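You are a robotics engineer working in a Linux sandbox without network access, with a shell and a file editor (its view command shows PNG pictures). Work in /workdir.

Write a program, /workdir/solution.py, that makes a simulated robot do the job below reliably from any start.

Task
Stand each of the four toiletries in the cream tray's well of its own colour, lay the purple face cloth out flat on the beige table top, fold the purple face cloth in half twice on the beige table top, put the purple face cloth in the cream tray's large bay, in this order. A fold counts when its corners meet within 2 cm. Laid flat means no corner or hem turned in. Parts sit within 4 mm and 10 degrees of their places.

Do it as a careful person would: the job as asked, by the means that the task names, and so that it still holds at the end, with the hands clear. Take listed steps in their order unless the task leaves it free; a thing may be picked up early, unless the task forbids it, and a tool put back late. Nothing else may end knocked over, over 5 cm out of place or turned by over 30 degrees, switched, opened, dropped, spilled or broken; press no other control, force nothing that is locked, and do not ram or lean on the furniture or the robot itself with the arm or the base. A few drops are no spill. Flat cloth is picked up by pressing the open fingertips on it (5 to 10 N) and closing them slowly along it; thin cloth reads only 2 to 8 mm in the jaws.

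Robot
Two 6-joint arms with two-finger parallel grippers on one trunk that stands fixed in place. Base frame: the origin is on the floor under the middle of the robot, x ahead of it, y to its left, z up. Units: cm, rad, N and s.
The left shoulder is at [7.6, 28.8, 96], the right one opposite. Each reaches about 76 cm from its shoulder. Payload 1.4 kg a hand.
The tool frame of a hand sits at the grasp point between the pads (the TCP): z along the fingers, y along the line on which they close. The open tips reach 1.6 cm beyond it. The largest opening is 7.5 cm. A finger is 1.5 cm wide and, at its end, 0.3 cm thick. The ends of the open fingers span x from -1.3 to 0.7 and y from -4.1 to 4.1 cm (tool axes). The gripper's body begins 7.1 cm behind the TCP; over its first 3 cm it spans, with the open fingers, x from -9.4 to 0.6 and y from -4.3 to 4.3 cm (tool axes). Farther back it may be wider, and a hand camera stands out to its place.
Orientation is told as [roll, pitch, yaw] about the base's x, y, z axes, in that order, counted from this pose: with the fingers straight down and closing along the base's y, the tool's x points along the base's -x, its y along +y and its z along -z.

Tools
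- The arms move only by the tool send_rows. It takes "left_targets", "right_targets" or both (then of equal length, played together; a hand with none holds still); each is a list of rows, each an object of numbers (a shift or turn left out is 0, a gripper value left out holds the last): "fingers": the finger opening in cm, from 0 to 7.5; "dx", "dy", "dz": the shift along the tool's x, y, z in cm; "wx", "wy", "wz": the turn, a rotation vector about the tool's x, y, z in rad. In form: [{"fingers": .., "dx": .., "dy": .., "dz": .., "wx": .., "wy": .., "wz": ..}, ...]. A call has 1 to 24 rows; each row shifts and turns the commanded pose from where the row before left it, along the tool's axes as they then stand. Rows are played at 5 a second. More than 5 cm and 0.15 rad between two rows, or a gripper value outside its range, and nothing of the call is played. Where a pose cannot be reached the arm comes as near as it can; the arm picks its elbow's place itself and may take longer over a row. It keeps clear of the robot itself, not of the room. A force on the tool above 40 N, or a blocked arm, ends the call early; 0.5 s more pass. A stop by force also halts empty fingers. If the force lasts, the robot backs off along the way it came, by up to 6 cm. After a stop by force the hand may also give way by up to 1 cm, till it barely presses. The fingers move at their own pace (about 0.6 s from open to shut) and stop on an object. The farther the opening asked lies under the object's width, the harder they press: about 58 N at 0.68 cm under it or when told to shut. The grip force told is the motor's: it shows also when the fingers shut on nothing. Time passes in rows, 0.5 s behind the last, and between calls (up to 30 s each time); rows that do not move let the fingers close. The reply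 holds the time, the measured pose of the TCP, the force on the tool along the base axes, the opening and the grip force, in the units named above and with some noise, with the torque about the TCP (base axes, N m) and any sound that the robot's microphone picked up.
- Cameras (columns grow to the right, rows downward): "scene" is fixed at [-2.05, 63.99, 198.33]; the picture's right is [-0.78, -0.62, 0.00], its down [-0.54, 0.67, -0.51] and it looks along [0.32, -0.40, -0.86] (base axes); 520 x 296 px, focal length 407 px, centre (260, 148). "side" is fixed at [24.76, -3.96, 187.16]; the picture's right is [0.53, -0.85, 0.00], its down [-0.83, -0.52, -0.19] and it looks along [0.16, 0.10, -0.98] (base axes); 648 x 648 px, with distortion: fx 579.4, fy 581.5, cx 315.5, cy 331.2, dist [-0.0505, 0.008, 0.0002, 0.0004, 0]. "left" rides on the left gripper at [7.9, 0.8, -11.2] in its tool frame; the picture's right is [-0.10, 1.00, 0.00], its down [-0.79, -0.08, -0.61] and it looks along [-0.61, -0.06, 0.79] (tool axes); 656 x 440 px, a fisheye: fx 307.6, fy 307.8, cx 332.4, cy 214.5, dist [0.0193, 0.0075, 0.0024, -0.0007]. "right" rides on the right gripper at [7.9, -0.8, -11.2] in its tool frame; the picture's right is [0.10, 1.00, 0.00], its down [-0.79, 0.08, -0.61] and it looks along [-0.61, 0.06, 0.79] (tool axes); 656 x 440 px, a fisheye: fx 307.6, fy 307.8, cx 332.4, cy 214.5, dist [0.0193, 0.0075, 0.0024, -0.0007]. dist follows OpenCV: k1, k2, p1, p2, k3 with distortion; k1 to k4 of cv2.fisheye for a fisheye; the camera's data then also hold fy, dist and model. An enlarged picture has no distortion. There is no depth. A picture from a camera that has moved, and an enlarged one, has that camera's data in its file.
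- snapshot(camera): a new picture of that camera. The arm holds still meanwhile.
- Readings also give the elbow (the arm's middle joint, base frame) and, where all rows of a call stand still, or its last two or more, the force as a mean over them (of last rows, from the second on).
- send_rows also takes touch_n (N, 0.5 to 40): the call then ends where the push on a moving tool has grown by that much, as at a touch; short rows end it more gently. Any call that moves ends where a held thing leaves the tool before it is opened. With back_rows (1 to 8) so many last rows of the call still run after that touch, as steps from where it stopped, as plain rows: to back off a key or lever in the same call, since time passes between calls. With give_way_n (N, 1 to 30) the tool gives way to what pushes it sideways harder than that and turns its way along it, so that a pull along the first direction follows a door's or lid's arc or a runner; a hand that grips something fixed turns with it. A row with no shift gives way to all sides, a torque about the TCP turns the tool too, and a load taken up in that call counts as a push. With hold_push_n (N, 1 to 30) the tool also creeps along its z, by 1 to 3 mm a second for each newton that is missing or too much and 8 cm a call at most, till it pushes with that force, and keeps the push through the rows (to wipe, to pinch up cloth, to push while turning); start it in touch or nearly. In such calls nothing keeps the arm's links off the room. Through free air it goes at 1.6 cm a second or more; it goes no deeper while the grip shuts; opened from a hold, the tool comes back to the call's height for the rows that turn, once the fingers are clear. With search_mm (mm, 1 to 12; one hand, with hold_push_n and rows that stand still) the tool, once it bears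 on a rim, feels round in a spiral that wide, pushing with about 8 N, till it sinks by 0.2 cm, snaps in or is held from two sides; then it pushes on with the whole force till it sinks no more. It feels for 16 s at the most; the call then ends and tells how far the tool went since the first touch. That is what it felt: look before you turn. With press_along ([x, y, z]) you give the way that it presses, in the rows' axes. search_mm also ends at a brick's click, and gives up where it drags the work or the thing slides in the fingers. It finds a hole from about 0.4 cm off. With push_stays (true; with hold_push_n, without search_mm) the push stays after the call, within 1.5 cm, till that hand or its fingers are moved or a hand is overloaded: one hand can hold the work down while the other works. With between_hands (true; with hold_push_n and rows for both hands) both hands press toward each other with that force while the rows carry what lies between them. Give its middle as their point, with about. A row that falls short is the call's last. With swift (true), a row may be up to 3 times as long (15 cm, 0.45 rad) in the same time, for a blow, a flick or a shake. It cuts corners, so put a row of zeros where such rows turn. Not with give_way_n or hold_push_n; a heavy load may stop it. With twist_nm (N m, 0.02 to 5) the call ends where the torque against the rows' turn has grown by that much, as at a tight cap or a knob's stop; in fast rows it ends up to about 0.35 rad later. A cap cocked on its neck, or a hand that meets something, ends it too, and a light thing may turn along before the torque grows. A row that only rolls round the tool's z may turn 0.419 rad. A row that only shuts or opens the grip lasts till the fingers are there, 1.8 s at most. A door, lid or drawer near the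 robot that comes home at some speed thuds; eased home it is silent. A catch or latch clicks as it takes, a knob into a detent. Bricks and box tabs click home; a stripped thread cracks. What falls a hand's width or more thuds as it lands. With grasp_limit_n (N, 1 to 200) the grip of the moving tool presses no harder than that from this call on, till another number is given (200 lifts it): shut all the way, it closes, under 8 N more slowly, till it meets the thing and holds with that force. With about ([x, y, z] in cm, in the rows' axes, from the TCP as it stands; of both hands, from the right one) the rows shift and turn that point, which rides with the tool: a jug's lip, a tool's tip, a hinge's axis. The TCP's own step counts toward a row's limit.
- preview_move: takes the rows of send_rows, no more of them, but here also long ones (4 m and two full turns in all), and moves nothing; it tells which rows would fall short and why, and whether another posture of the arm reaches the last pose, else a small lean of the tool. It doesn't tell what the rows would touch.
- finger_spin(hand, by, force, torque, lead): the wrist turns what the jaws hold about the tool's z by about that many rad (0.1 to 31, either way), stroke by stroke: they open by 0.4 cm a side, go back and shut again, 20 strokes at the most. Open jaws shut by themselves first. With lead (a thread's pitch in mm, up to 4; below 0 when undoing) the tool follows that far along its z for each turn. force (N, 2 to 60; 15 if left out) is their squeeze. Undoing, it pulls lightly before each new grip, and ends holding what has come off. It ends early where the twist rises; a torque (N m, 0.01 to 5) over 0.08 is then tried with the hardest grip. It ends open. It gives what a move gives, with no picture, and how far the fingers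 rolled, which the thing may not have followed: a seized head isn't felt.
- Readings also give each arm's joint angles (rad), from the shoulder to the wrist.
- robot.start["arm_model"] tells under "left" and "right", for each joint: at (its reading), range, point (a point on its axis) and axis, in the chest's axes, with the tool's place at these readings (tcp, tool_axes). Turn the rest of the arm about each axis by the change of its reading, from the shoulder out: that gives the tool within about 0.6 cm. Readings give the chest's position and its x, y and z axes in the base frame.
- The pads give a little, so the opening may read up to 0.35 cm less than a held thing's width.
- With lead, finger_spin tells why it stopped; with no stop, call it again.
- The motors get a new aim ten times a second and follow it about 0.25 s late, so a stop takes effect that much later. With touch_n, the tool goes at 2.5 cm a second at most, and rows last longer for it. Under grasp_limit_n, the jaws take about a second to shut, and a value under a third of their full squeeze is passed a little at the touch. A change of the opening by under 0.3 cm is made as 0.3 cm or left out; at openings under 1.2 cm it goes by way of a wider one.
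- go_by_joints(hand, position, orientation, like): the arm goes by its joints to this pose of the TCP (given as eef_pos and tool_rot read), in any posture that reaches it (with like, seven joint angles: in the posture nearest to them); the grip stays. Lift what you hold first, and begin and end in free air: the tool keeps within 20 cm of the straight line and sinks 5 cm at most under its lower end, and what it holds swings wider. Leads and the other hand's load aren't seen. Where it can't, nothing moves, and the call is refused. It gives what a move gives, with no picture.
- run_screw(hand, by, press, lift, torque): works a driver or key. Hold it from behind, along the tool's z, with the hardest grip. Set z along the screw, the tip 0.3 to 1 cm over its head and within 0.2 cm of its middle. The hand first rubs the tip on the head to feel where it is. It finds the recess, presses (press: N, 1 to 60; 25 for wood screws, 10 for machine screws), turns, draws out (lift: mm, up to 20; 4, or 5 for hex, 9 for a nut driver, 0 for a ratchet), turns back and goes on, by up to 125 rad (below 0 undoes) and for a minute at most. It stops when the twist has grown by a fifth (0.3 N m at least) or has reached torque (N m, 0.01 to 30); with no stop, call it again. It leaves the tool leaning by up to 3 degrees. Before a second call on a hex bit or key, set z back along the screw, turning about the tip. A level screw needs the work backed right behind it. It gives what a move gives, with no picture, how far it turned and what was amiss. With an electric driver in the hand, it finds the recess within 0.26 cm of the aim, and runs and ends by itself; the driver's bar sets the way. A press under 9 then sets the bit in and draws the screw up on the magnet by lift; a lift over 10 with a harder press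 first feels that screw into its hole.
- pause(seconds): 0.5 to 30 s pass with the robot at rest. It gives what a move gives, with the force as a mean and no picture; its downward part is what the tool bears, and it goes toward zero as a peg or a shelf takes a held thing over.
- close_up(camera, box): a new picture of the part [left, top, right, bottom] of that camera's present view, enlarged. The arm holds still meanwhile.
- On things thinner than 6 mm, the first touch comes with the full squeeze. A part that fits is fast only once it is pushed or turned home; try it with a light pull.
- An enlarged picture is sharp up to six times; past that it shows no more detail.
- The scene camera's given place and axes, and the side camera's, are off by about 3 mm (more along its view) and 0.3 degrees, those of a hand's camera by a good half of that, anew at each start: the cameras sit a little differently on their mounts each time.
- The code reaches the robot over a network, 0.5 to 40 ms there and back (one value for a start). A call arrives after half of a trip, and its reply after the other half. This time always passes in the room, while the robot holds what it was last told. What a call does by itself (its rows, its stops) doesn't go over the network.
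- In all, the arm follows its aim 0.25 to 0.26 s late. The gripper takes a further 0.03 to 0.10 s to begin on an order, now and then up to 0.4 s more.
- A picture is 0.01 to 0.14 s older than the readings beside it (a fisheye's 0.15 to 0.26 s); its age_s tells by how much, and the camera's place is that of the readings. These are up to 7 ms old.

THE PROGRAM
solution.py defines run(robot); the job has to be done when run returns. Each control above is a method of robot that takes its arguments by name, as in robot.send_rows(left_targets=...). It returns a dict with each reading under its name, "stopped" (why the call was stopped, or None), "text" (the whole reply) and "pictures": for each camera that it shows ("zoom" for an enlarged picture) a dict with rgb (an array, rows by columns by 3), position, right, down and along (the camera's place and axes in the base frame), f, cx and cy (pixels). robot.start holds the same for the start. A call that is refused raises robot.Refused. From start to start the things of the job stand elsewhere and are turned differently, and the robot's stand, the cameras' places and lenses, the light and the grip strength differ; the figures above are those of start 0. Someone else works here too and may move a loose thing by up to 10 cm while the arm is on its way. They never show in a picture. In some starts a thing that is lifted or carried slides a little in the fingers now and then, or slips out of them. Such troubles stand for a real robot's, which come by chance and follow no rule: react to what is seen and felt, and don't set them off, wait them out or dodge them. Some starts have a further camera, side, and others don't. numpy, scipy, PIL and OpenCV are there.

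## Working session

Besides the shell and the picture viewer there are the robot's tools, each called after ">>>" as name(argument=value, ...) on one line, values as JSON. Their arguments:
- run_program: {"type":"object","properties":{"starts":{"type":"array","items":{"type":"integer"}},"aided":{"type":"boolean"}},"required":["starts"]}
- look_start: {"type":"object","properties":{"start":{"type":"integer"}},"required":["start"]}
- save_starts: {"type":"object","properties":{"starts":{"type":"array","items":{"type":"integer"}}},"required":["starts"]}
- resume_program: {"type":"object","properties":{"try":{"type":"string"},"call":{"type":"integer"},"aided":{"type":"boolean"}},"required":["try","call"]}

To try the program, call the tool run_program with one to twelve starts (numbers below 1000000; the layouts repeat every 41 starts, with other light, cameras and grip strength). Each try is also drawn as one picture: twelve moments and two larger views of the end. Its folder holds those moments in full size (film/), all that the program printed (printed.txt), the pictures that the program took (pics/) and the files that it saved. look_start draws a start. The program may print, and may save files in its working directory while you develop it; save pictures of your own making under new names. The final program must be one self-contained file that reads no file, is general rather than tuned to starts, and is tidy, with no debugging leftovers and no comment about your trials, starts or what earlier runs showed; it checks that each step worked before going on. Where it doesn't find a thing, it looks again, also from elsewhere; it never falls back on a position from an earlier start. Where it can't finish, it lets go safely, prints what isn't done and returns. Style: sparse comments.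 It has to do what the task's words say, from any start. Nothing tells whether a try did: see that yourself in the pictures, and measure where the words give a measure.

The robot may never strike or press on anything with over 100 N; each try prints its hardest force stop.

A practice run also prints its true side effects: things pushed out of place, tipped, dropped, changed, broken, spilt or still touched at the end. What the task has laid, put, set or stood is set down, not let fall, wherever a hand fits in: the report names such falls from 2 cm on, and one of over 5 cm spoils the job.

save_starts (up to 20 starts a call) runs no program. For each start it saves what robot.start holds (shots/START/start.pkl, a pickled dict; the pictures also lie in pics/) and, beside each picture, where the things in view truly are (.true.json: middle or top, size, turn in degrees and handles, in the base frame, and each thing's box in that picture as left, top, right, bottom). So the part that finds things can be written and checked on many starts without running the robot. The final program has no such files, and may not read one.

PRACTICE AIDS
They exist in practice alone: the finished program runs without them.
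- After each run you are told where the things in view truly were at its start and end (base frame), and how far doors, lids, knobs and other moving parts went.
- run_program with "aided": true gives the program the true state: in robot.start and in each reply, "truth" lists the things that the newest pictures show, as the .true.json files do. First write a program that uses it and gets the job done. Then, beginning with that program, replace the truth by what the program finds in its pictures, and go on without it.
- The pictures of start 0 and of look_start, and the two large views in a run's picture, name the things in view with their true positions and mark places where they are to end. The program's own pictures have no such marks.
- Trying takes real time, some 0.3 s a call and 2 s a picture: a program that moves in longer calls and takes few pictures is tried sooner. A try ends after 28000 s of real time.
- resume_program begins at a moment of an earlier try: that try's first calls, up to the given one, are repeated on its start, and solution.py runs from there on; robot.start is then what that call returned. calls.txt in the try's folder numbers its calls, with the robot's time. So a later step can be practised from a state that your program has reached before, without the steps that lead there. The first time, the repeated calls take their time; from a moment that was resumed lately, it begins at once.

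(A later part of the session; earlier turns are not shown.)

```bash
cd /workdir; cat src/a_geo.py src/b_view.py src/c_world.py
```

```text
"""Packs the shower kit: four toiletries into their wells, then the face cloth flat, folded twice and into the bay."""
import collections
import itertools
import math

import cv2
import numpy as np
from scipy import ndimage
from scipy.spatial.transform import Rotation

TABLE_Z = 74.0
TABLE_SIZE = np.array([80.0, 122.0])
FLOOR_Z = 74.4
RIM_Z = 77.4
RING_Z = 76.15
KIT_HALF = np.array([14.5, 16.0])
BAY_X = -4.3
WELL_X = 10.0
RED_HALF = 8.0
LEAFLET_HALF = np.array([9.7, 21.0])
CLOTH_SIDE = 29.5
PLATE = (17.0, 47.0, 85.0)  # the robot's stand reaches this far ahead, aside and up

# colour: radius, height, place of its well across the cream tray
TOILETRIES = {'pink': (2.5, 5.0, -3.85), 'green': (1.4, 7.4, -11.55),
              'orange': (1.75, 9.9, 3.85), 'blue': (2.1, 10.9, 11.55)}

DOWN = np.diag([-1.0, 1.0, -1.0])
UP = np.array([0.0, 0.0, 1.0])
TIP = np.array([-0.3, 0.0, 1.6])
CAMERA = np.array([7.9, 0.0, -11.2])
rad = np.radians


def norm(v):
    return np.linalg.norm(v, axis=-1)


def unit(v):
    v = np.asarray(v, float)
    return v / (norm(v)[..., None] + 1e-12)


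def wrap(angle, period=2 * np.pi):
    return (angle + period / 2) % period - period / 2


def bearing(v):
    return np.arctan2(v[..., 1], v[..., 0])


def toward(angle):
    return np.stack([np.cos(angle), np.sin(angle)], -1)


def left_of(v):
    return np.stack([-v[..., 1], v[..., 0]], -1)


def lifted(xy, z):
    xy = np.asarray(xy, float)[..., :2]
    return np.concatenate([xy, np.broadcast_to(z, xy.shape[:-1])[..., None]], -1)


def placed(pose, xy):
    """Points of a frame (x, y, yaw) in the base frame."""
    xy, u = np.asarray(xy, float), toward(pose[2])
    return pose[:2] + xy[..., :1] * u + xy[..., 1:2] * left_of(u)


def within(pose, xy):
    d, u = np.asarray(xy, float)[..., :2] - pose[:2], toward(pose[2])
    return np.stack([d @ u, d @ left_of(u)], -1)


def box_distance(xy, half):
    d = np.abs(xy) - half
    return norm(np.maximum(d, 0)) + np.minimum(d.max(-1), 0)


def turn(vec):
    vec = np.asarray(vec, float)
    return Rotation.from_rotvec(vec.reshape(-1, 3)).as_matrix().reshape(vec.shape + (3,))


def rotvec(R):
    return Rotation.from_matrix(R.reshape(-1, 3, 3)).as_rotvec().reshape(R.shape[:-1])


def flipped(R):
    return np.swapaxes(R, -1, -2)


def apply(R, v):
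    return (R @ np.asarray(v, float)[..., None])[..., 0]


def tool(yaw, lean=0.0, roll=0.0):
    """Fingers down, leaning by `lean` toward the heading `yaw` and by `roll` to its left."""
    yaw, lean, roll = (np.asarray(a, float)[..., None] for a in (yaw, lean, roll))
    return turn(yaw * UP) @ turn(lean * [0, -1, 0]) @ turn(roll * [1, 0, 0]) @ DOWN


def facing(R):
    return bearing(R[..., 1]) - np.pi / 2


def by_tip(tip, R):
    return np.asarray(tip, float) - apply(R, TIP), R


def blend(a, b, t):
    t = np.asarray(t, float)[..., None]
    return a[0] + (b[0] - a[0]) * t, a[1] @ turn(rotvec(a[1].T @ b[1]) * t)


class Kinematics:
    JOINTS = [0, 1, 3, 4, 5, 6]

    def __init__(self, model, chest):
        j = self.JOINTS
        self.at, self.range = np.array(model['at'])[j], np.array(model['range'])[j]
        self.point = np.array(model['point'])[j] + chest
        self.axis = unit(np.array(model['axis'])[j])
        self.tcp = np.array(model['tcp']) + chest
        self.axes = Rotation.from_matrix(np.array(model['tool_axes']).T).as_matrix()
        self.base = self.point[0][:2]

    def forward(self, q):
        """Tool place and axes, and a point on each joint with its axis."""
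        steps = turn((q - self.at)[..., None] * self.axis)
        R, t = np.broadcast_to(np.eye(3), q.shape[:-1] + (3, 3)), np.zeros(q.shape[:-1] + (3,))
        points, axes = [], []
        for j, (p, a) in enumerate(zip(self.point, self.axis)):
            points.append(R @ p + t)
            axes.append(R @ a)
            R = R @ steps[..., j, :, :]
            t = points[-1] - R @ p
        return R @ self.tcp + t, R @ self.axes, np.stack(points, -2), np.stack(axes, -2)

    def inverse(self, p, R):
        """Joint angles, and their least distance to a limit (negative where the pose is out of reach)."""
        p, R = np.broadcast_arrays(np.asarray(p, float)[..., None], R)
        p = p[..., 0]
        heading = bearing(p[..., :2] - 4 * R[..., :2, 0] - 14 * R[..., :2, 2] - self.base)
        q = np.tile(self.at, heading.shape + (1,))
        q[..., 0] = heading * self.axis[0, 2]
        q[..., 1:4] = 0.7, 1.5, 0.7
        q[..., 5] = wrap(bearing(R[..., 1]) - np.pi / 2 - heading) * self.axis[5, 2]
        q, error = self.refine(p, R, q, 16)
        margin = np.minimum(q - self.range[:, 0], self.range[:, 1] - q).min(-1)
        return q, np.where(error < 0.05, margin, -1.0)

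    def refine(self, p, R, q, rounds):
        for _ in range(rounds):
            pp, RR, points, axes = self.forward(q)
            e = np.concatenate([p - pp, 20 * rotvec(R @ flipped(RR))], -1)
            if np.abs(e).max() < 0.02:
                break
            Jt = np.concatenate([np.cross(axes, pp[..., None, :] - points), 20 * axes], -1)
            dq = np.linalg.solve(Jt @ flipped(Jt) + 0.3 * np.eye(6), Jt @ e[..., None])[..., 0]
            q = q + dq * np.minimum(1, 0.5 / (np.abs(dq).max(-1, keepdims=True) + 1e-9))
        return q, np.abs(e).max(-1)


def blur(image, sigma):
    return cv2.GaussianBlur(image.astype(np.float32), (0, 0), sigma)


def sample(image, uv):
    """Values at pixel places; NaN outside the picture."""
    uv = np.asarray(uv)
    flat = (np.atleast_2d(uv.reshape(-1, 2) if uv.ndim < 3 else uv.reshape(-1, uv.shape[-2], 2)) - 0.5).astype(np.float32)
    flat = flat if flat.ndim == 3 else flat[None]
    values = cv2.remap(image.astype(np.float32, copy=False), flat[..., 0], flat[..., 1], cv2.INTER_LINEAR,
                       borderMode=cv2.BORDER_CONSTANT, borderValue=[float('nan')] * 4)
    return values.reshape(uv.shape[:-1] + image.shape[2:])


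def grown(mask, pixels):
    disc = cv2.getStructuringElement(cv2.MORPH_ELLIPSE, (2 * abs(pixels) + 1,) * 2)
    return (cv2.dilate if pixels > 0 else cv2.erode)(mask.astype(np.uint8), disc) > 0


def blobs(mask, least):
    labels, count = ndimage.label(mask)
    sizes = np.bincount(labels.ravel(), minlength=count + 1)
    return [labels == k for k in np.argsort(-sizes) if k and sizes[k] >= least]


class View:
    """A picture of a hand's fisheye, with its colours balanced on the table top."""
    HUES = {'red': (345, 12, 0.42), 'orange': (12, 42, 0.42), 'green': (115, 175, 0.3), 'blue': (205, 236, 0.48),
            'purple': (243, 285, 0.25), 'pink': (300, 345, 0.22)}

    def __init__(self, picture, tint=None):
        self.raw = picture['rgb']
        self.focal = np.array([picture['f'], picture['fy']])
        self.centre = np.array([picture['cx'], picture['cy']])
        self.dist = picture['dist']
        self.origin = self.read_origin = np.array(picture['position'], float)
        self.axes = self.read_axes = np.array([picture[k] for k in ('right', 'down', 'along')], float).T
        self.balance(tint)
        outline = np.array([[90, 440], [100, 290], [235, 135], [430, 135], [565, 290], [575, 440]], np.int32)
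        self.by_fingers = cv2.fillPoly(np.zeros(self.grey.shape, np.uint8), [outline], 1) > 0
        self.gripper = grown(self.by_fingers & (self.value < 85) & (self.saturation < 0.45), 3)
        self.hidden = self.gripper.copy()

    def balance(self, tint):
        smooth = blur(self.raw, 0.7)
        grid = np.stack(np.meshgrid(np.arange(27.0, 60), np.arange(-15.0, 70)), -1)
        v = sample(smooth, self.project(lifted(grid, TABLE_Z))).reshape(-1, 3)
        v = v[v[:, 1] > 80]
        v = v[(v[:, 1] > 1.04 * v[:, 2]) & (v[:, 1] > 0.75 * v[:, 0]) & (v[:, 1] < 1.1 * v[:, 0])]
        level = np.median(v[:, 1]) if len(v) > 50 else 180.0
        if tint is None:
            v = v[v.max(1) < 235]
            tint = np.median(v / v[:, 1:2], 0)
        self.tint = tint
        self.rgb = (smooth * (160 / (level * tint))).astype(np.float32)
        self.grey = self.rgb.mean(2)
        soft = blur(self.rgb, 0.9)
        self.hue, self.saturation, self.value = cv2.split(cv2.cvtColor(soft, cv2.COLOR_RGB2HSV))
        self.burnt = smooth.max(2) > 228
        self.coolness = (soft[..., 2] - soft[..., :2].mean(2)) / (self.value + 1)
        self.plain = (self.saturation < 0.25) & (self.value > 75)
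        self.table = self.plain & (self.coolness > -0.16) & (self.coolness < np.where(self.burnt, 0.12, 0.055))
        self.paper = self.plain & (self.value > 110) & np.where(self.burnt, smooth.min(2) > 0.93 * smooth.max(2), self.coolness > 0.06)

    def covered(self, points):
        hull = cv2.convexHull(self.project(points).astype(np.int32))
        return cv2.fillConvexPoly(np.zeros(self.grey.shape, np.uint8), hull, 1) > 0

    def behind(self, centres, radii):
        """The pixels that these balls cover."""
        mask, offset = np.zeros(self.grey.shape, np.uint8), centres - self.origin
        for uv, size, facing in zip(self.project(centres), radii / norm(offset), unit(offset) @ self.axes[:, 2]):
            if facing > 0.2:
                cv2.circle(mask, tuple(uv.astype(int).tolist()), int(1.15 * size * self.focal[0]) + 4, 1, -1)
        return mask > 0

    def colour(self, name):
        low, high, least = self.HUES[name]
        return ((self.hue - low) % 360 < (high - low) % 360) & (self.saturation > least) & (self.value > 35)

    def project(self, points):
        d = (np.asarray(points, float) - self.origin) @ self.axes
        r = norm(d[..., :2]) + 1e-9
        t = np.arctan2(r, d[..., 2])
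        return self.centre + self.focal * d[..., :2] * (t * self.bend(np.minimum(t, 1.5)) / r)[..., None]

    def bend(self, t):
        return 1 + t * t * np.polyval(self.dist[::-1], t * t)

    def local_rays(self, uv):
        a = (np.asarray(uv, float) - self.centre) / self.focal
        r = norm(a) + 1e-9
        t = r
        for _ in range(6):
            t = r / self.bend(t)
        return np.concatenate([a * (np.sin(t) / r)[..., None], np.cos(t)[..., None]], -1)

    def rays(self, uv):
        return self.local_rays(uv) @ self.axes.T

    def on_plane(self, uv, z):
        d = self.rays(uv)
        return self.origin[:2] + d[..., :2] * ((z - self.origin[2]) / np.minimum(d[..., 2], -0.02))[..., None]

    def at(self, image, points):
        return sample(image, self.project(points))

    def zoom(self, points):
        """How many pixels count as one at these points: more where they are very near."""
        return np.clip(18 / norm(points - self.origin), 1, 3)

    def edges(self, image, points, outward, reach, least, ridge=0.0):
        """Looks within `reach` pixels of each point, along `outward`, for the steepest fall of the image,
        or for a bright line `ridge` cm wide. Gives the pixels and which of them were found."""
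        uv, zoom = self.project(points), self.zoom(points)
        along = (self.project(points + 0.01 * outward) - uv) / 0.01
        way, steps = unit(along) * zoom[:, None], np.arange(-reach - 9, reach + 9.1, 0.5)
        profile = sample(image, uv[:, None] + way[:, None] * steps[:, None])
        seen = np.isfinite(profile).all(1)
        profile = np.nan_to_num(profile)
        if ridge:
            index = np.arange(len(steps))
            side = np.clip(np.round(2 * ridge * norm(along) / zoom), 4, 16).astype(int)[:, None]
            a, b = (profile - np.take_along_axis(profile, np.clip(index + s * side, 0, index[-1]), 1) for s in (1, -1))
            response = ndimage.gaussian_filter1d(np.minimum(a, b) / 2 + (a + b) / 4, 1.5, axis=1)
        else:
            response = -ndimage.gaussian_filter1d(profile, 1.5, axis=1, order=1) * 2
        best = np.where(np.abs(steps) <= reach, response, -1e9).argmax(1)
        a, b, c = (response[np.arange(len(best)), best + k] for k in (-1, 0, 1))
        shift = steps[best] + 0.25 * np.clip((a - c) / np.minimum(a - 2 * b + c, -1e-9), -1, 1)
        return uv + way * shift[:, None], seen & (b > least) & (b >= np.maximum(a, c))


def sides(half, count, inset):
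    """Points along the four sides of a rectangle, with their outward directions."""
    points, outward = [], []
    for axis, sign in itertools.product((0, 1), (-1, 1)):
        side = np.zeros((count, 2))
        side[:, axis] = sign * half[axis]
        side[:, 1 - axis] = np.linspace(-1, 1, count) * (half[1 - axis] - inset)
        points.append(side)
        outward.append(np.tile(np.eye(2)[axis] * sign, (count, 1)))
    return np.concatenate(points), np.concatenate(outward)


def circle(count):
    return toward(np.linspace(0, 2 * np.pi, count, endpoint=False))


def kit_rim(count):
    points, outward = sides(KIT_HALF - 0.12, count, 1.5)
    return np.r_[points, points[:count] * [0, 1] + [5.75, 0]], np.r_[outward, outward[:count]]


def well(colour):
    return np.array([WELL_X, TOILETRIES[colour][2]])


def across(axis):
    u = unit(np.cross(axis, [1.0, 0, 0] if abs(axis[0]) < 0.7 else [0, 1.0, 0]))
    return np.array([u, np.cross(axis, u)])


def cylinder(colour, foot, axis, margin):
    r, h, _ = TOILETRIES[colour]
    ring = foot + circle(12) @ across(axis) * (r + margin)
    return np.concatenate([ring + axis * s for s in (-margin, h / 2, h + margin)])


def strength(view, colour):
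    weights = {'green': (-0.7, 1, -0.3), 'pink': (0.3, -1, 0.7), 'orange': (0, 1, -1), 'blue': (-1, 0, 1),
               'red': (1, -1, 0), 'purple': (0, -1, 1)}
    return view.rgb @ np.array(weights[colour], np.float32)


def best_pose(layers, corner, yaws):
    """Where a flat pattern scores highest. Layers: (map at 1 cm a cell from `corner`, points in the thing's frame)."""
    best, pad = (-1e9, None), 26
    layers = [(np.pad(m, pad), points) for m, points in layers]
    rows, cols = np.array(layers[0][0].shape) - 2 * pad
    for yaw in yaws:
        total = np.zeros((rows, cols), np.float32)
        for m, points in layers:
            for i, j in np.round(placed(np.array([pad, pad, yaw]), points)).astype(int):
                total += m[i:i + rows, j:j + cols] / len(points)
        i, j = np.unravel_index(total.argmax(), total.shape)
        if total[i, j] > best[0]:
            best = total[i, j], np.array([corner[0] + i, corner[1] + j, yaw])
    return best


class World:
    """A Kalman estimate of each arm's joint offsets and camera mount, and of the places of table and trays."""
    SLOT = {'left': 0, 'right': 12, 'table': 24, 'kit': 27, 'red': 30}
    SIZE = 33
    SLACK = np.array([0.006, 0.004, 0.004, 0.004, 0.006, 0.005])

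    def __init__(self):
        arm = [0.008, 0.008, 0.008, 0.04, 0.035, 0.05] + [0.003] * 3 + [0.18] * 3
        self.cov = np.diag(np.square(arm + arm + [12, 25, 0.002] + [1.0] * 6))
        self.x = np.zeros(self.SIZE)
        self.x[24:26] = 60, 25
        self.known, self.filled = set(), set()
        self.loose = {}
        self.cells = np.stack(np.mgrid[20:100, -60:110], -1) + 0.5
        self.free, self.taken = np.zeros((2,) + self.cells.shape[:2])
< truncated lines 372-383 >
...ubt))
        self.known.add(name)

    def seat(self, colour):
        return lifted(placed(self.pose('kit'), well(colour)), FLOOR_Z)

    def toiletries(self):
        """Foot and axis of each toiletry that is known and in no hand."""
        return {**self.loose, **{colour: (self.seat(colour), UP) for colour in self.filled}}

    def on_table(self, xy):
        return -box_distance(within(self.pose('table'), xy), TABLE_SIZE / 2)

    def ground(self, xy):
        trays = [(self.pose(n), half) for n, half in (('kit', KIT_HALF), ('red', RED_HALF)) if n in self.known]
        return FLOOR_Z if any(box_distance(within(pose, xy), half) < 0 for pose, half in trays) else TABLE_Z

    def digest(self, arm, view):
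        """Corrects the view's place from the edges that it shows, and learns from them."""
        fit = Fit(self, arm, view)
        for colour, foot, axis in [(c, *at) for c, at in self.toiletries().items()] + ([arm.load()] if arm.held else []):
            view.hidden |= view.covered(cylinder(colour, foot, axis, 0.3))
        fit.find_table()
        for name in ('kit', 'red'):
            if name not in self.known or fit.misses(name):
                pose = self.search(view, name)
                if pose is not None:
                    self.put(name, pose)
                    fit = Fit(self, arm, view)
                    fit.find_table()
        for reach in (12, 6, 3):
            fit.solve(fit.lines + fit.tray_edges('kit', reach) + fit.tray_edges('red', reach), reach / 4)
        n = self.SIZE
        self.x, self.cov, arm.slack = fit.x[:n], fit.cov[:n, :n], fit.x[n:]
        view.fit = fit
        view.confirms = {name for name in self.known if fit.agreement(name) > 0.5}
        self.map(view)
        return view

    def map(self, view):
        """Gathers where the table top is bare and where white paper stands on it, to place the leaflet."""
        at = lifted(self.cells, TABLE_Z)
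        sharp = (norm(self.cells - view.origin[:2]) < 2.2 * (view.origin[2] - TABLE_Z)) & (self.on_table(self.cells) > 2)
        self.free += sharp & (view.at(view.table & ~view.paper, at) > 0.9)
        if 'kit' in self.known:
            for z in (TABLE_Z, RIM_Z + 0.5):
                through = view.origin[:2] + (self.cells - view.origin[:2]) * (view.origin[2] - z) / (view.origin[2] - TABLE_Z)
                sharp &= box_distance(within(self.pose('kit'), through), KIT_HALF) > 1
            self.taken += sharp & (view.at(view.paper & ~view.hidden, at) > 0.9)
        votes = (self.taken - self.free) / (self.taken + self.free + 0.3)
        foot = np.stack([np.zeros(21), np.linspace(-1, 1, 21) * (LEAFLET_HALF[1] - 1)], -1)
        ends = np.array([[2, 1], [2, -1]]) * [1, LEAFLET_HALF[1] + 2]
        score, pose = best_pose([(votes, np.r_[foot + [1, 0], foot + [2, 0]]), (-votes, foot - [1, 0]), (-0.1 * votes, ends)],
                                self.cells[0, 0], rad(np.arange(-45, 46, 3)))
        self.score2 = score
        if score > 0.7:
            self.leaflet = np.r_[placed(pose, [LEAFLET_HALF[0] - 0.8, 0]), pose[2]]

    def from_leaflet(self, xy, z=TABLE_Z):
        """Distance to the leaflet, which leans back from its foot."""
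        if self.leaflet is None:
            return np.full(np.shape(xy)[:-1], 99.0)
        local = within(self.leaflet, xy)
        ahead = 0.9 * (0.48 * (z - TABLE_Z) - LEAFLET_HALF[0] - local[..., 0])
        return np.maximum(np.maximum(ahead, z - TABLE_Z - 27), np.abs(local[..., 1]) - LEAFLET_HALF[1] - 1)

    def clearance(self, points, ignore=()):
        """Distance from each point to the nearest thing above the table top."""
        xy, z = points[..., :2], points[..., 2]

        def prism(aside, top):
            return norm(np.maximum(np.stack([aside, z - top], -1), 0)) + np.minimum(np.maximum(aside, z - top), 0)

        gaps = [prism(xy[..., 0] - PLATE[0], PLATE[2]), self.from_leaflet(xy, z)]
        beside = within(self.pose('table'), xy) + TABLE_SIZE / 2
        gaps += [prism(np.maximum(beside[..., 1] + 5, 8 - beside[..., 0]), 88), prism(np.maximum(beside[..., 1] + 11, 17.5 - beside[..., 0]), 114)]
        if 'kit' in self.known:
            local = within(self.pose('kit'), xy)
            walls = np.minimum(np.abs(box_distance(local, KIT_HALF - 0.15)), box_distance(local - [5.75, 0], [0, KIT_HALF[1]]))
            gaps.append(prism(walls - 0.15, RIM_Z))
        if 'red' in self.known and 'red' not in ignore:
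            gaps.append(prism(box_distance(within(self.pose('red'), xy), RED_HALF), 75.2))
        for colour, (foot, axis) in self.toiletries().items():
            if colour not in ignore:
                (r, h, _), along = TOILETRIES[colour], (points - foot) @ axis
                gaps.append(box_distance(np.stack([norm(points - foot - along[..., None] * axis), along - h / 2], -1), [r, h / 2]))
        return np.min(gaps, 0)

    def search(self, view, name):
        corner = self.pose('table')[:2] - TABLE_SIZE / 2
        grid = corner + np.stack(np.mgrid[0:66:0.25, 0:121:0.25], -1)
        near = (norm(grid - view.origin[:2]) < 42)

        def flat(image, z):
            return np.nan_to_num(view.at(image, lifted(grid, z))) * near

        def coarse(m, sigma=2.0):
            return blur(m, sigma)[::4, ::4]

        if name == 'red':
            red, table = (coarse(flat(m, 75.0)) for m in (view.colour('red'), view.table))
            score, pose = best_pose([(red - table, sides([7.0, 7.0], 12, 0)[0]), (table - 2 * red, sides([9.2, 9.2], 12, 0)[0])],
                                    corner, rad(np.arange(-45, 45, 3)))
            return pose if score > 0.95 else None
        light = flat(np.log(view.grey + 5), RIM_Z)
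        ridge = np.clip((light - cv2.morphologyEx(light, cv2.MORPH_OPEN, np.ones((5, 5)))) / 0.12, 0, 1)
        ridge = coarse(ridge * grown(flat(view.plain, RIM_Z) > 0.9, -1))
        layers = [(6 * np.minimum(ridge - blur(ridge, 2.0), 0.2), kit_rim(20)[0])]
        for colour in sorted(set(TOILETRIES) - self.filled):
            layers.append((coarse(flat(view.colour(colour), 75.7)), well(colour) + circle(12) * (TOILETRIES[colour][0] + 0.3)))
        score, pose = best_pose(layers, corner, rad(np.arange(0, 360, 3)))
        self.score = score
        return pose if score > 0.4 + 0.2 * (len(layers) - 1) else None


class Fit:
    """One view's part in the estimate: the state of the world with this view's joint slack appended."""

    def __init__(self, world, arm, view):
        self.world, self.arm, self.view = world, arm, view
        n = world.SIZE
        self.prior = np.r_[world.x, np.zeros(6)]
        self.cov = np.diag(np.r_[np.zeros(n), world.SLACK ** 2])
        self.cov[:n, :n] = world.cov
        for name in ('kit', 'red'):
            k = world.SLOT[name] + np.arange(3)
            self.cov[k, k] += np.square([0.05, 0.05, 0.002])
        self.information = np.linalg.inv(self.cov)
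        self.lines = []
        self.set(self.prior)

    def set(self, x):
        arm, view, k = self.arm, self.view, self.world.SLOT[self.arm.name]
        self.x = x
        p, R = arm.corrected(x[k:k + 6], x[-6:])
        view.origin = p + R @ (arm.read_R.T @ (view.read_origin - arm.read_p) + x[k + 9:k + 12])
        view.axes = R @ turn(x[k + 6:k + 9]) @ arm.read_R.T @ view.read_axes
        _, _, points, axes = arm.kin.forward(arm.read_q + x[k:k + 6] + x[-6:])
        self.motion = np.zeros((6, len(x)))
        self.motion[:, k:k + 6] = self.motion[:, -6:] = np.c_[axes, np.cross(axes, view.origin - points)].T
        self.motion[3:, k:k + 6] -= arm.zeroing
        self.motion[:3, k + 6:k + 9] = self.motion[3:, k + 9:k + 12] = R

    def misfit(self, name, points, outward, rays):
        """Angles between rays and the edges they should lie on, and their change with the state."""
        pose, view = self.world.pose(name, self.x), self.view
        at = lifted(placed(pose, points), points[:, 2])
        along = lifted(left_of(placed(pose, outward) - pose[:2]), 0)
        d = rays @ view.axes.T
        normal = unit(np.cross(at - view.origin, along))
        if name == 'table':
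            at = view.origin + d * ((TABLE_Z - view.origin[2]) / np.minimum(d[:, 2], -0.1))[:, None]
        push = normal / norm(at - view.origin)[:, None]
        J = np.c_[np.cross(d, normal), push] @ self.motion
        J[:, self.world.SLOT[name]:][:, :3] = -np.c_[push[:, :2], (push[:, :2] * left_of(at[:, :2] - pose[:2])).sum(1)]
        pixels = view.focal[0] / view.zoom(at)
        return (normal * d).sum(1) * pixels, J * pixels[:, None]

    def solve(self, groups, scale):
        groups = [g for g in groups if len(g[1])]
        for _ in range(5 if groups else 0):
            H, g = self.information.copy(), self.information @ (self.prior - self.x)
            for group in groups:
                r, J = self.misfit(*group)
                weight = 1 / (1 + (r / scale) ** 2) / 1.3 ** 2
                H += J.T @ (J * weight[:, None])
                g -= J.T @ (r * weight)
            self.cov = np.linalg.inv(H)
            self.set(self.x + self.cov @ g)

    def find_table(self):
        """Takes for each side of the table the best straight run of edge with no table top beyond it."""
        view = self.view
        grey = np.clip(view.grey, 0, 255).astype(np.uint8)
        v, u = np.nonzero(cv2.Canny(grey, 30, 60, L2gradient=True))
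        fall = -unit(np.stack([cv2.Sobel(blur(view.grey, 1), cv2.CV_32F, *d)[v, u] for d in ((1, 0), (0, 1))], -1))
        uv = np.c_[u, v] + 0.5
        top = blobs(grown(view.table, -2) & (view.value > 100), 400)
        top = grown(sum(top[:3], np.zeros(grey.shape)) > 0, 2)
        dimmed = sample(view.grey, uv + 4 * fall) / sample(view.grey, uv - 4 * fall)
        keep = (sample(top, uv - 4 * fall) > 0.9) & (dimmed < np.where(sample(view.coolness, uv + 4 * fall) > 0.02, 0.85, 0.35))
        keep &= (view.rays(uv)[:, 2] < -0.33) & (sample(view.hidden, uv + 3 * fall) < 0.1)
        uv, fall = uv[keep], fall[keep]
        if len(uv) < 30:
            return
        xy = view.on_plane(uv, TABLE_Z)
        tangent = unit(view.on_plane(uv + left_of(fall), TABLE_Z) - xy)
        facing = left_of(tangent) * np.sign(((view.on_plane(uv + fall, TABLE_Z) - xy) * left_of(tangent)).sum(1))[:, None]
        rays, rng = view.local_rays(uv), np.random.default_rng(0)
        found = []
        for outward in np.r_[np.eye(2), -np.eye(2)]:
            point = outward * TABLE_SIZE / 2
            points, outwards = np.tile([*point, TABLE_Z], (len(uv), 1)), np.tile(outward, (len(uv), 1))
            r, J = self.misfit('table', points, outwards, rays)
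            spread = np.sqrt(((J @ self.cov) * J).sum(1))
            by_stand = (outward[0] < 0) & ((view.origin[0] < PLATE[0] + 6) | (xy[:, 0] < PLATE[0] + 1.5))
            k = np.nonzero((facing @ outward > 0.9) & (np.abs(r) < 3 * spread + 2) & ~by_stand)[0]
            if len(k) < 40:
                continue
            normals = unit(np.cross(*rays[rng.choice(k, (2, 200))]))
            support = np.abs(normals @ rays[k].T) * view.focal[0] < 1.0
            along = np.abs(unit(np.cross(normals @ view.axes.T, UP))[:, :2] @ outward) < 0.2
            k = k[support[(support.sum(1) * along).argmax()]]
            if len(k) < 40 or not along.any():
                continue
            centre = xy[k].mean(0)
            across = np.linalg.svd(xy[k] - centre)[2][1]
            beyond = xy[k] + 5 * across * np.sign(across @ outward)
            behind = np.nan_to_num(view.at(top, lifted(beyond, TABLE_Z))).mean()
            coloured = np.nan_to_num(sample(view.colour('red') | view.colour('purple'), uv[k] + 4 * fall[k])).mean()
            if behind < 0.3 and coloured < 0.3:
                k = k[np.argsort(xy[k] @ left_of(outward))][::max(3, len(k) // 40)]
                at = lifted(xy[k], TABLE_Z)
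                exact, ok = view.edges(view.grey, at, lifted(np.tile(outward, (len(k), 1)), 0), 2, 3)
                found.append(('table', points[k][ok], outwards[k][ok], view.local_rays(exact[ok])))
        for line in sorted(found, key=lambda g: -len(g[1])):
            r, J = self.misfit(*line)
            if len(r) >= 10 and r @ np.linalg.solve(J @ self.cov @ J.T + np.eye(len(r)), r) < len(r) + 25:
                self.lines.append(line)
                self.solve(self.lines, 100.0)

    def tray_model(self, name):
        """Edges to look for: (image, points, outward, least response, width if it is a line)."""
        view = self.view
        eye = within(self.world.pose(name, self.x), view.origin)
        if name == 'red':
            points, outward = sides([RED_HALF, RED_HALF], 14, 1.5)
            z = np.where(((eye - points) * outward).sum(1) > 0, TABLE_Z, 75.2)
            return [(strength(view, 'red'), lifted(points, z), outward, 12, 0)]
        points, outward = kit_rim(20)
        model = [(np.log(view.grey + 5), lifted(points, RIM_Z), outward, 0.03, 0.32)]
        for colour in sorted(set(TOILETRIES) - self.world.filled):
            r, out = TOILETRIES[colour][0], circle(24)
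            far = (((well(colour) + out * r - eye) * out).sum(1) > 0)[:, None]
            points = well(colour) + out * (r + np.where(far, 0.52, 0.14))
            image = view.rgb @ np.array([1, 0, -1], np.float32) if colour == 'orange' else strength(view, colour)
            model.append((image, lifted(points, RING_Z), np.where(far, out, -out), 6, 0))
        return model

    def tray_edges(self, name, reach):
        view, pose, groups = self.view, self.world.pose(name, self.x), []
        self.expected = 0
        for image, points, outward, least, ridge in self.tray_model(name) if name in self.world.known else []:
            at = lifted(placed(pose, points), points[:, 2])
            direction = lifted(placed(pose, outward) - pose[:2], 0)
            uv, ok = view.edges(image, at, direction, reach, least, ridge)
            clear = (norm(at - view.origin) < 55) & (view.at(view.hidden, at) < 0.1)
            if ridge:
                clear &= view.at(grown(view.plain, -3), at) > 0.9
            elif name == 'red':
                clear &= view.at(view.table, at + direction) > 0.9
            ok &= clear
            self.expected += clear.sum()
            groups.append((name, points[ok], outward[ok], view.local_rays(uv[ok])))
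        return groups

    def agreement(self, name):
        """The share of a tray's edges in plain view that lie where they should."""
        good = sum((np.abs(self.misfit(*g)[0]) < 1.5).sum() for g in self.tray_edges(name, 3) if len(g[1]))
        return good / max(self.expected, 25)

    def misses(self, name):
        """Whether the tray's place is in view but the tray is not there."""
        before, cov = self.x, self.cov
        for reach in (12, 5):
            self.solve(self.lines + self.tray_edges(name, reach), reach / 4)
        missing = self.agreement(name) < 0.45 and self.expected > 25
        self.cov = cov
        self.set(before)
        return missing
```

```bash
cd /workdir; sed -n 70,95p src/c_world.py; cat src/d_find.py src/e_arm.py
```

```text
        self.x = np.zeros(self.SIZE)
        self.x[24:26] = 60, 25
        self.known, self.filled = set(), set()
        self.loose = {}
        self.cells = np.stack(np.mgrid[20:100, -60:110], -1) + 0.5
        self.free, self.taken = np.zeros((2,) + self.cells.shape[:2])
        self.leaflet = None

    def pose(self, name, x=None):
        return (self.x if x is None else x)[self.SLOT[name]:][:3].copy()

    def offsets(self, name):
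        return self.x[self.SLOT[name]:][:6]

    def put(self, name, pose, doubt=(1.0, 1.0, 0.05)):
        k = slice(self.SLOT[name], self.SLOT[name] + 3)
        self.x[k], self.cov[k], self.cov[:, k] = pose, 0, 0
        self.cov[k, k] = np.diag(np.square(doubt))
        self.known.add(name)

    def seat(self, colour):
        return lifted(placed(self.pose('kit'), well(colour)), FLOOR_Z)

    def toiletries(self):
        """Foot and axis of each toiletry that is known and in no hand."""
        return {**self.loose, **{colour: (self.seat(colour), UP) for colour in self.filled}}


CAP_SHARE = 0.85
CAP_HEIGHT = 1.45
FLANK, BASE, SHOULDER, CAP = range(4)
PARTS = np.repeat([FLANK, BASE, SHOULDER, CAP], [24, 14, 14, 24])


def outline(colour, foot, axis, eye):
    """The edges of a toiletry as seen from `eye`, in the order of PARTS: points, tangents and outward directions."""
    r, h, _ = TOILETRIES[colour]
    height, body = (eye - foot) @ axis, h - CAP_HEIGHT
    front = eye - foot - axis * height
    graze = math.acos(min(r / norm(front), 0.9))
    front, side = unit(front), np.cross(axis, unit(front))

    def ring(angles):
        return np.cos(angles)[:, None] * front + np.sin(angles)[:, None] * side

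    flanks, arc = ring(np.repeat([-graze, graze], 12)), ring(np.linspace(-0.85, 0.85, 14) * graze)
    base = arc if height > 0 else ring(np.pi + np.linspace(-0.85, 0.85, 14) * (np.pi - graze))
    cap = ring(np.linspace(0, 2 * np.pi, 24, endpoint=False))
    points = foot + np.r_[flanks * r + np.tile(np.linspace(0.3, body - 0.3, 12), 2)[:, None] * axis, base * r + 0.08 * axis,
                          arc * r * (CAP_SHARE if height > body else 1) + body * axis, cap * r * CAP_SHARE + h * axis]
    tangents = np.r_[np.tile(axis, (24, 1)), np.cross(axis, np.r_[base, arc, cap])]
    outward = np.r_[flanks, base - axis, axis - np.sign(height - body) * arc, cap]
    return points, tangents, outward


def purity(view, colour):
    return strength(view, 'purple' if colour == 'pink' else colour) * 180 / (view.value + 20)


def fit_toiletry(view, colour, foot, axis, doubt, tilt=1e-4, parts=(FLANK, BASE, SHOULDER, CAP), reaches=(10, 5, 2.5)):
    """Refines a toiletry's foot and axis on its edges. Also gives the share of each part's edges that were found."""
    images, top = (purity(view, colour), view.rgb[..., 2].copy()), PARTS == CAP
    information = np.diag(1 / np.square([*doubt, tilt, tilt]))
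    x, basis, start = np.zeros(5), across(axis), (foot, axis)
    for reach in reaches:
        points, _, outward = outline(colour, foot, axis, view.origin)
        uv, ok = np.zeros((len(points), 2)), np.zeros(len(points), bool)
        for image, part in zip(images, (~top, top)):
            uv[part], ok[part] = view.edges(image, points[part], outward[part], reach, 4)
        clear = (view.at(view.gripper, points) < 0.1) & np.isin(PARTS, parts)
        ok &= clear & (sample(view.gripper, uv) < 0.1)
        d, pixels = view.rays(uv), view.focal[0] / view.zoom(points)
        for _ in range(4):
            points, tangents, _ = outline(colour, foot, axis, view.origin)
            normal = unit(np.cross(points - view.origin, tangents))
            r = (normal * d).sum(1) * pixels
            push = -normal * (pixels / norm(points - view.origin))[:, None]
            J = np.c_[push, (push @ basis.T) * ((points - foot) @ axis)[:, None]]
            weight = ok / (1 + (4 * r / reach) ** 2)
            x = x - np.linalg.solve(J.T @ (J * weight[:, None]) + information, J.T @ (r * weight) + information @ x)
            foot, axis = start[0] + x[:3], unit(start[1] + x[3:] @ basis)
    view.dbg = uv, ok, r * np.sign((normal * outward).sum(1))
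    return foot, axis, np.bincount(PARTS, ok & (np.abs(r) < 1.3)) / np.maximum(np.bincount(PARTS, clear), 9)


def likeness(view, colour, paint, feet, axes):
    """How well the colours of the view suit a toiletry at each of these poses."""
    r, h, _ = TOILETRIES[colour]
    top, white = h - CAP_HEIGHT, (view.saturation < 0.3) & (view.value > 60) & (view.coolness > -0.05)
    feet, axes = feet[:, None], axes[:, None]
    front = unit(np.cross(axes, np.cross(view.origin - feet, axes)))

    def seen(image, ahead, aside, up):
        ahead, aside, up = (np.array(a, float)[:, None] for a in np.broadcast_arrays(ahead, aside, up))
        return np.nan_to_num(view.at(image, feet + front * ahead + np.cross(axes, front) * aside + axes * up)).mean(1)

    a = np.tile([-1.0, -0.5, 0, 0.5, 1.0], 3)
    body = seen(paint, r * np.cos(a), r * np.sin(a), np.repeat([0.4, top - 1.0, top - 0.3], 5))
    spill = seen(paint, [0, 0, 0, 0, r + 0.3, 0.8 * r, 0], np.array([-1, 1, -1, 1, 0, 0, 0]) * (r + 0.7), [1, 1, top, top, -0.6, h - 0.4, h])
    cap = seen(white, *(circle(8) * 0.55 * r).T, h)
    return np.where(body > 0.2, body + 0.4 * cap - spill, 0)


def find_toiletry(view, colour, world, near=None, radius=45.0, lying=False):
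    """Foot and axis of an upright (or else a lying) toiletry in this view, or None."""
    r, h, _ = TOILETRIES[colour]
    paint = blur(view.colour(colour), 1.0)
    if 'kit' in world.known and colour not in world.filled:
        ring = world.seat(colour)[:2] + circle(12) * (r + 1.2)
        paint[view.covered(np.r_[lifted(ring, FLOOR_Z), lifted(ring, RING_Z)])] = 0
    centre = view.origin[:2] if near is None else near[:2]
    grid = (centre + np.stack(np.mgrid[-radius:radius:0.4, -radius:radius:0.4], -1)).reshape(-1, 2)
    grid = grid[(world.on_table(grid) > 0.5) & (norm(grid - view.origin[:2]) < 45)]
    grid = grid[world.from_leaflet(grid) > 0]
    if not len(grid):
        return None
    shoulder = h - CAP_HEIGHT - 0.5
    probes = lifted(grid, TABLE_Z + r) if lying else lifted(grid + r * unit(view.origin[:2] - grid), FLOOR_Z + shoulder)
    keep = np.nan_to_num(view.at(grown(paint > 0.3, 3 if lying else 8), probes)) > 0
    if not keep.any():
        return None
    if lying:
        probes, axes = probes[keep][::keep.sum() // 800 + 1], lifted(circle(36), 0)
        feet, axes = (probes[:, None] - shoulder * axes).reshape(-1, 3), np.tile(axes, (len(probes), 1))
    else:
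        feet = lifted(grid[keep][::keep.sum() // 20000 + 1], FLOOR_Z)
        axes = np.tile(UP, (len(feet), 1))
    score, fits = likeness(view, colour, paint, feet, axes), []
    for _ in range(8 if lying else 3):
        k = score.argmax()
        if score[k] < 0.55:
            break
        start = lifted(feet[k], world.ground(feet[k]) + r * lying)
        foot, axis, shares = fit_toiletry(view, colour, start, axes[k], (1.0, 1.0, 0.2), 0.08 if lying else 0.005)
        view.dbg2 = score[k], *shares
        if shares[:CAP].sum() > 0.9 and shares.sum() > 1.5:
            fits.append((shares.sum() + shares[FLANK] + score[k], foot, axis))
        score[(norm(feet - feet[k]) < 2) & (axes @ axes[k] > 0.9)] = 0
    if not fits:
        return None
    _, foot, axis = max(fits, key=lambda f: f[0])
    return (foot, axis) if lying else (foot + (axis - UP) * (h - 3), UP)


def is_seated(view, colour, world):
    """Whether the toiletry is seen standing on the floor of its well."""
    seat = world.seat(colour)
    fits = [fit_toiletry(view, colour, seat + up * UP, UP, (0.3, 0.3, 0.3), 0.01, (FLANK, SHOULDER, CAP)) for up in (0, RING_Z - FLOOR_Z)]
    foot, _, shares = max(fits, key=lambda f: f[2].sum() + f[2][SHOULDER])
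    trace('seated', None, colour, foot - seat, shares)
    return shares.sum() > 0.9 and norm((foot - seat)[:2]) < 1.0 and foot[2] < seat[2] + 0.9


def hand_shape(opening):
    """Balls (x, y, z, radius) that cover the hand, in tool axes."""
    balls = [(x, side * (opening / 2 + 0.08 * back), 1.6 - back, 0.3) for back in (0.3, 1.6, 3.1, 4.6, 6.1, 7.6)
             for x in np.linspace(0.4, -0.9 - 0.5 * back, 2 + int(back / 2.5)) for side in (-1, 1)]
    balls += [(x, y, -8.1, 1.0) for x in np.linspace(-8.4, -0.4, 5) for y in np.linspace(-3.6, 3.6, 5)]
    balls += [(x, y, -11.5, 2.2) for x in (-7.4, -4.4, -1.4) for y in (-4, 0, 4)]
    return np.array(balls + [(-4.1, 0, -15, 4.5), (-4.1, 0, -21, 5), (3.5, 0, -13, 2), (7.9, 0, -11.2, 2.8)])


class Arm:
    """One arm's readings, and where its hand truly is once the joint offsets are allowed for."""
    GIVE = np.array([0, 0.24, 0.17, 0.45, 1.2, 0]) / 1000

    def __init__(self, name, start, world):
        self.name, self.world = name, world
        self.kin = Kinematics(start['arm_model'][name], np.array(start['chest position']))
        self.slack, self.tint, self.held, self.aim = np.zeros(6), None, None, None
        # The offsets tilt the hand but leave its grasp point true at a pose in the middle of the reach.
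        self.middle = self.kin.inverse(lifted(self.kin.base + [33, 0], 90), DOWN)[0]
        p, _, points, axes = self.kin.forward(self.middle)
        self.zeroing, self.middle_sag = np.cross(axes, p - points).T, self.sag(self.middle)
        self.read(start)

    def read(self, reply):
        n = self.name
        self.read_p = np.array(reply[n + '_eef_pos'], float)
        self.read_R = Rotation.from_euler('xyz', reply[n + '_tool_rot']).as_matrix() @ DOWN
        self.read_q = np.array(reply[n + '_joint angles'])[Kinematics.JOINTS]
        self.opening = reply[n + '_opening']
        self.force = np.array(reply.get(n + '_mean force', reply[n + '_contact_force']))

    def sag(self, q):
        """How far the hand's weight bends each joint."""
        p, R, points, axes = self.kin.forward(q)
        return self.GIVE * (np.cross(UP, p + R @ [-2, 0, -13] - points) * axes).sum(1)

    def error(self, q, offsets, slack):
        """The shift and turn from the pose that is read at these joint angles to the true one."""
        true = q + offsets + slack + self.sag(q) - self.middle_sag
        p, R, _, _ = self.kin.forward(np.array([q, true, self.middle, self.middle + offsets]))
        return p[1] - p[0] - (p[3] - p[2]), R[1] @ R[0].T

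    def corrected(self, offsets, slack):
        shift, rotation = self.error(self.read_q, offsets, slack)
        return self.read_p + shift, rotation @ self.read_R

    @property
    def pose(self):
        return self.corrected(self.world.offsets(self.name), self.slack)

    @property
    def tip(self):
        p, R = self.pose
        return p + R @ TIP

    def joints(self):
        return self.kin.refine(*self.pose, self.read_q, 3)[0]

    def heading(self, p):
        return bearing(np.asarray(p)[..., :2] - self.kin.base)

    def as_read(self, p, R):
        """What the readings will be when the hand truly has this pose."""
        offsets = self.world.offsets(self.name)
        q, margin = self.kin.inverse(p, R)
        shift, rotation = self.error(q - offsets if margin > -0.5 else self.read_q, offsets, self.slack)
        return p - shift, rotation.T @ R

    def load(self):
        colour, foot, axis = self.held
        p, R = self.pose
        return colour, p + R @ foot, R @ axis

    def hold(self, colour, foot, axis):
        p, R = self.pose
        self.held = colour, R.T @ (foot - p), R.T @ axis

    def holds(self):
        """Whether the fingers still have the toiletry, if only by its cap."""
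        return self.opening > 2 * TOILETRIES[self.held[0]][0] * CAP_SHARE - 0.5

    def balls(self, q, opening):
        p, R, joints, _ = self.kin.forward(q)
        shape = hand_shape(opening)
        forearm = joints[..., 3:4, :] + (joints[..., 2:3, :] - joints[..., 3:4, :]) * np.linspace(0, 1, 5)[:, None]
        centres = np.concatenate([p[..., None, :] + shape[:, :3] @ flipped(R), forearm], -2)
        return centres, np.r_[shape[:, 3], [4.5] * 5]

    def solve(self, p, R, elbow):
        """Joint angles for these poses, and which of them are within easy reach."""
        q, margin = self.kin.inverse(p, R)
        read = q - self.world.offsets(self.name)
        free = np.minimum(read - self.kin.range[:, 0], self.kin.range[:, 1] - read).min(-1)
        return q, (np.minimum(margin, free) > 0.04) & (q[..., 2] > elbow)

    def gaps(self, q, opening, ignore=(), flying=False):
        """The clearance of hand and forearm. When `flying`, the fingertips and the load must keep off the table too."""
        centres, radii = self.balls(q, opening)
        gaps = self.world.clearance(centres, ignore) - radii
        gaps = np.where((radii > 0.5) | flying, np.minimum(gaps, centres[..., 2] - radii - TABLE_Z), gaps).min(-1)
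        stand = np.maximum(centres[..., 0] - PLATE[0], centres[..., 2] - PLATE[2]) - radii
        gaps = np.where(stand.min(-1) > 1.2, gaps, np.minimum(gaps, -1))
        if flying and self.held:
            p, R = self.kin.forward(q)[:2]
            hull = p[..., None, :] + cylinder(*self.held, 0) @ flipped(R)
            gaps = np.minimum(gaps, np.minimum(self.world.clearance(hull, ignore), hull[..., 2] - TABLE_Z - 1).min(-1))
        return gaps

    def room(self, p, R, opening, ignore=(), elbow=0.8, flying=False):
        """The clearance at these poses; far below zero where they are out of easy reach."""
        q, good = self.solve(p, R, elbow)
        room = np.full(good.shape, -99.0)
        if good.any():
            room[good] = self.gaps(q[good], opening, ignore, flying)
        return room

    def column(self, q, levels):
        """Joint angles that raise the hand from `q` to each level, drawn in and leaned out only as the reach demands."""
        p, R = self.kin.forward(q)[:2]
        pull, lean = (a.ravel() for a in np.meshgrid([0, 0.7, 1.5, 2.5, 4, 6, 8, 11, 14, 18], rad([0, 6, 14, 25])))
        out = lifted(toward(self.heading(p)), 0)
        raised, good = self.solve(lifted(p - pull[:, None] * out, 0) + levels[:, None, None] * UP,
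                                  turn(lean[:, None] * np.cross(out, UP)) @ R, 0.7)
        best = np.where(good, pull + 25 * lean, np.inf).argmin(1)
        column = [q]
        for k, level in enumerate(levels):
            column.append(raised[k, best[k]] if level > p[2] + 0.3 and good[k].any() else column[-1])
        return np.array(column[1:])

    def route(self, p, R, opening, step):
        """Poses that lead to the goal as low as there is room for; None if every way is blocked."""
        goal, margin = self.kin.inverse(p, R)
        if margin < -0.05:
            return None
        levels = min(self.pose[0][2], p[2]) + np.array([0, 1.2, 2.5, 4, 5.5, 7.5, 9.5, 12, 14.5, 17, 20, 23])
        ends = [self.column(q, np.minimum(levels, 103)) for q in (self.joints(), goal)]
        tucked = [np.tile(self.kin.inverse(lifted(self.kin.base + 15 * toward(a), 99), tool(a))[0], (len(levels), 1))
                  for a in (self.heading(self.pose[0]), self.heading(p))]
        for stops in (ends, ends[:1] + tucked + ends[1:]):
            grid = np.concatenate([np.linspace(a, b, 2 + int(np.abs(b - a).max() / 0.035))[:-1] for a, b in zip(stops, stops[1:])] + [ends[1][None]])
            places, axes = self.kin.forward(grid)[:2]
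            way = cheapest_way(places, self.gaps(grid, opening, flying=True), 0.04 if self.held else 0.004)
            if way:
                return thinned([(places[node], axes[node]) for node in way[:-1]] + [(p, R)], step)
        return None


def cheapest_way(places, gaps, dread):
    """Nodes (stage, level) through a grid of hand places, from the foot of its first column to the foot of its last."""
    risk = np.maximum(2.6 - gaps, 0) ** 2 + dread * (places[..., 2] - TABLE_Z) + 1e6 * (gaps < 0.25)
    climb = [0.25 * (places[i, :, 2] - places[i, 0, 2]) + np.cumsum(np.maximum(min(gaps[i, 0], 0.5) - 0.3 - gaps[i], 0)) * fear
             for i, fear in ((0, 100), (-1, 1e6))]
    total, came = climb[0] + np.minimum(risk[0], 30), []
    levels = np.arange(len(total))
    for stage in risk[1:]:
        options = total + np.where(np.abs(levels[:, None] - levels) > 1, np.inf, 0.15 * np.abs(levels[:, None] - levels))
        came.append(options.argmin(1))
        total = options.min(1) + stage
    total += climb[1]
    if total.min() > 1e5:
        return None
    way = [total.argmin()]
    for before in came[::-1]:
        way.insert(0, before[way[0]])
    return [(0, k) for k in range(way[0])] + list(enumerate(way)) + [(len(came), k) for k in range(way[-1] - 1, -1, -1)]


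def rows_between(a, b, step):
    return max(norm(b[0] - a[0]) / step, norm(rotvec(a[1].T @ b[1])) / 0.14)


def thinned(poses, step):
    """Leaves out the poses that one straight row passes anyway."""
    kept = poses[:1]
    for pose, following in zip(poses[1:], poses[2:]):
        stray = norm(np.cross(pose[0] - kept[-1][0], unit(following[0] - kept[-1][0])))
        if rows_between(kept[-1], following, step) > 0.97 or stray > 0.4:
            kept.append(pose)
    return kept[1:] + poses[-1:]
```

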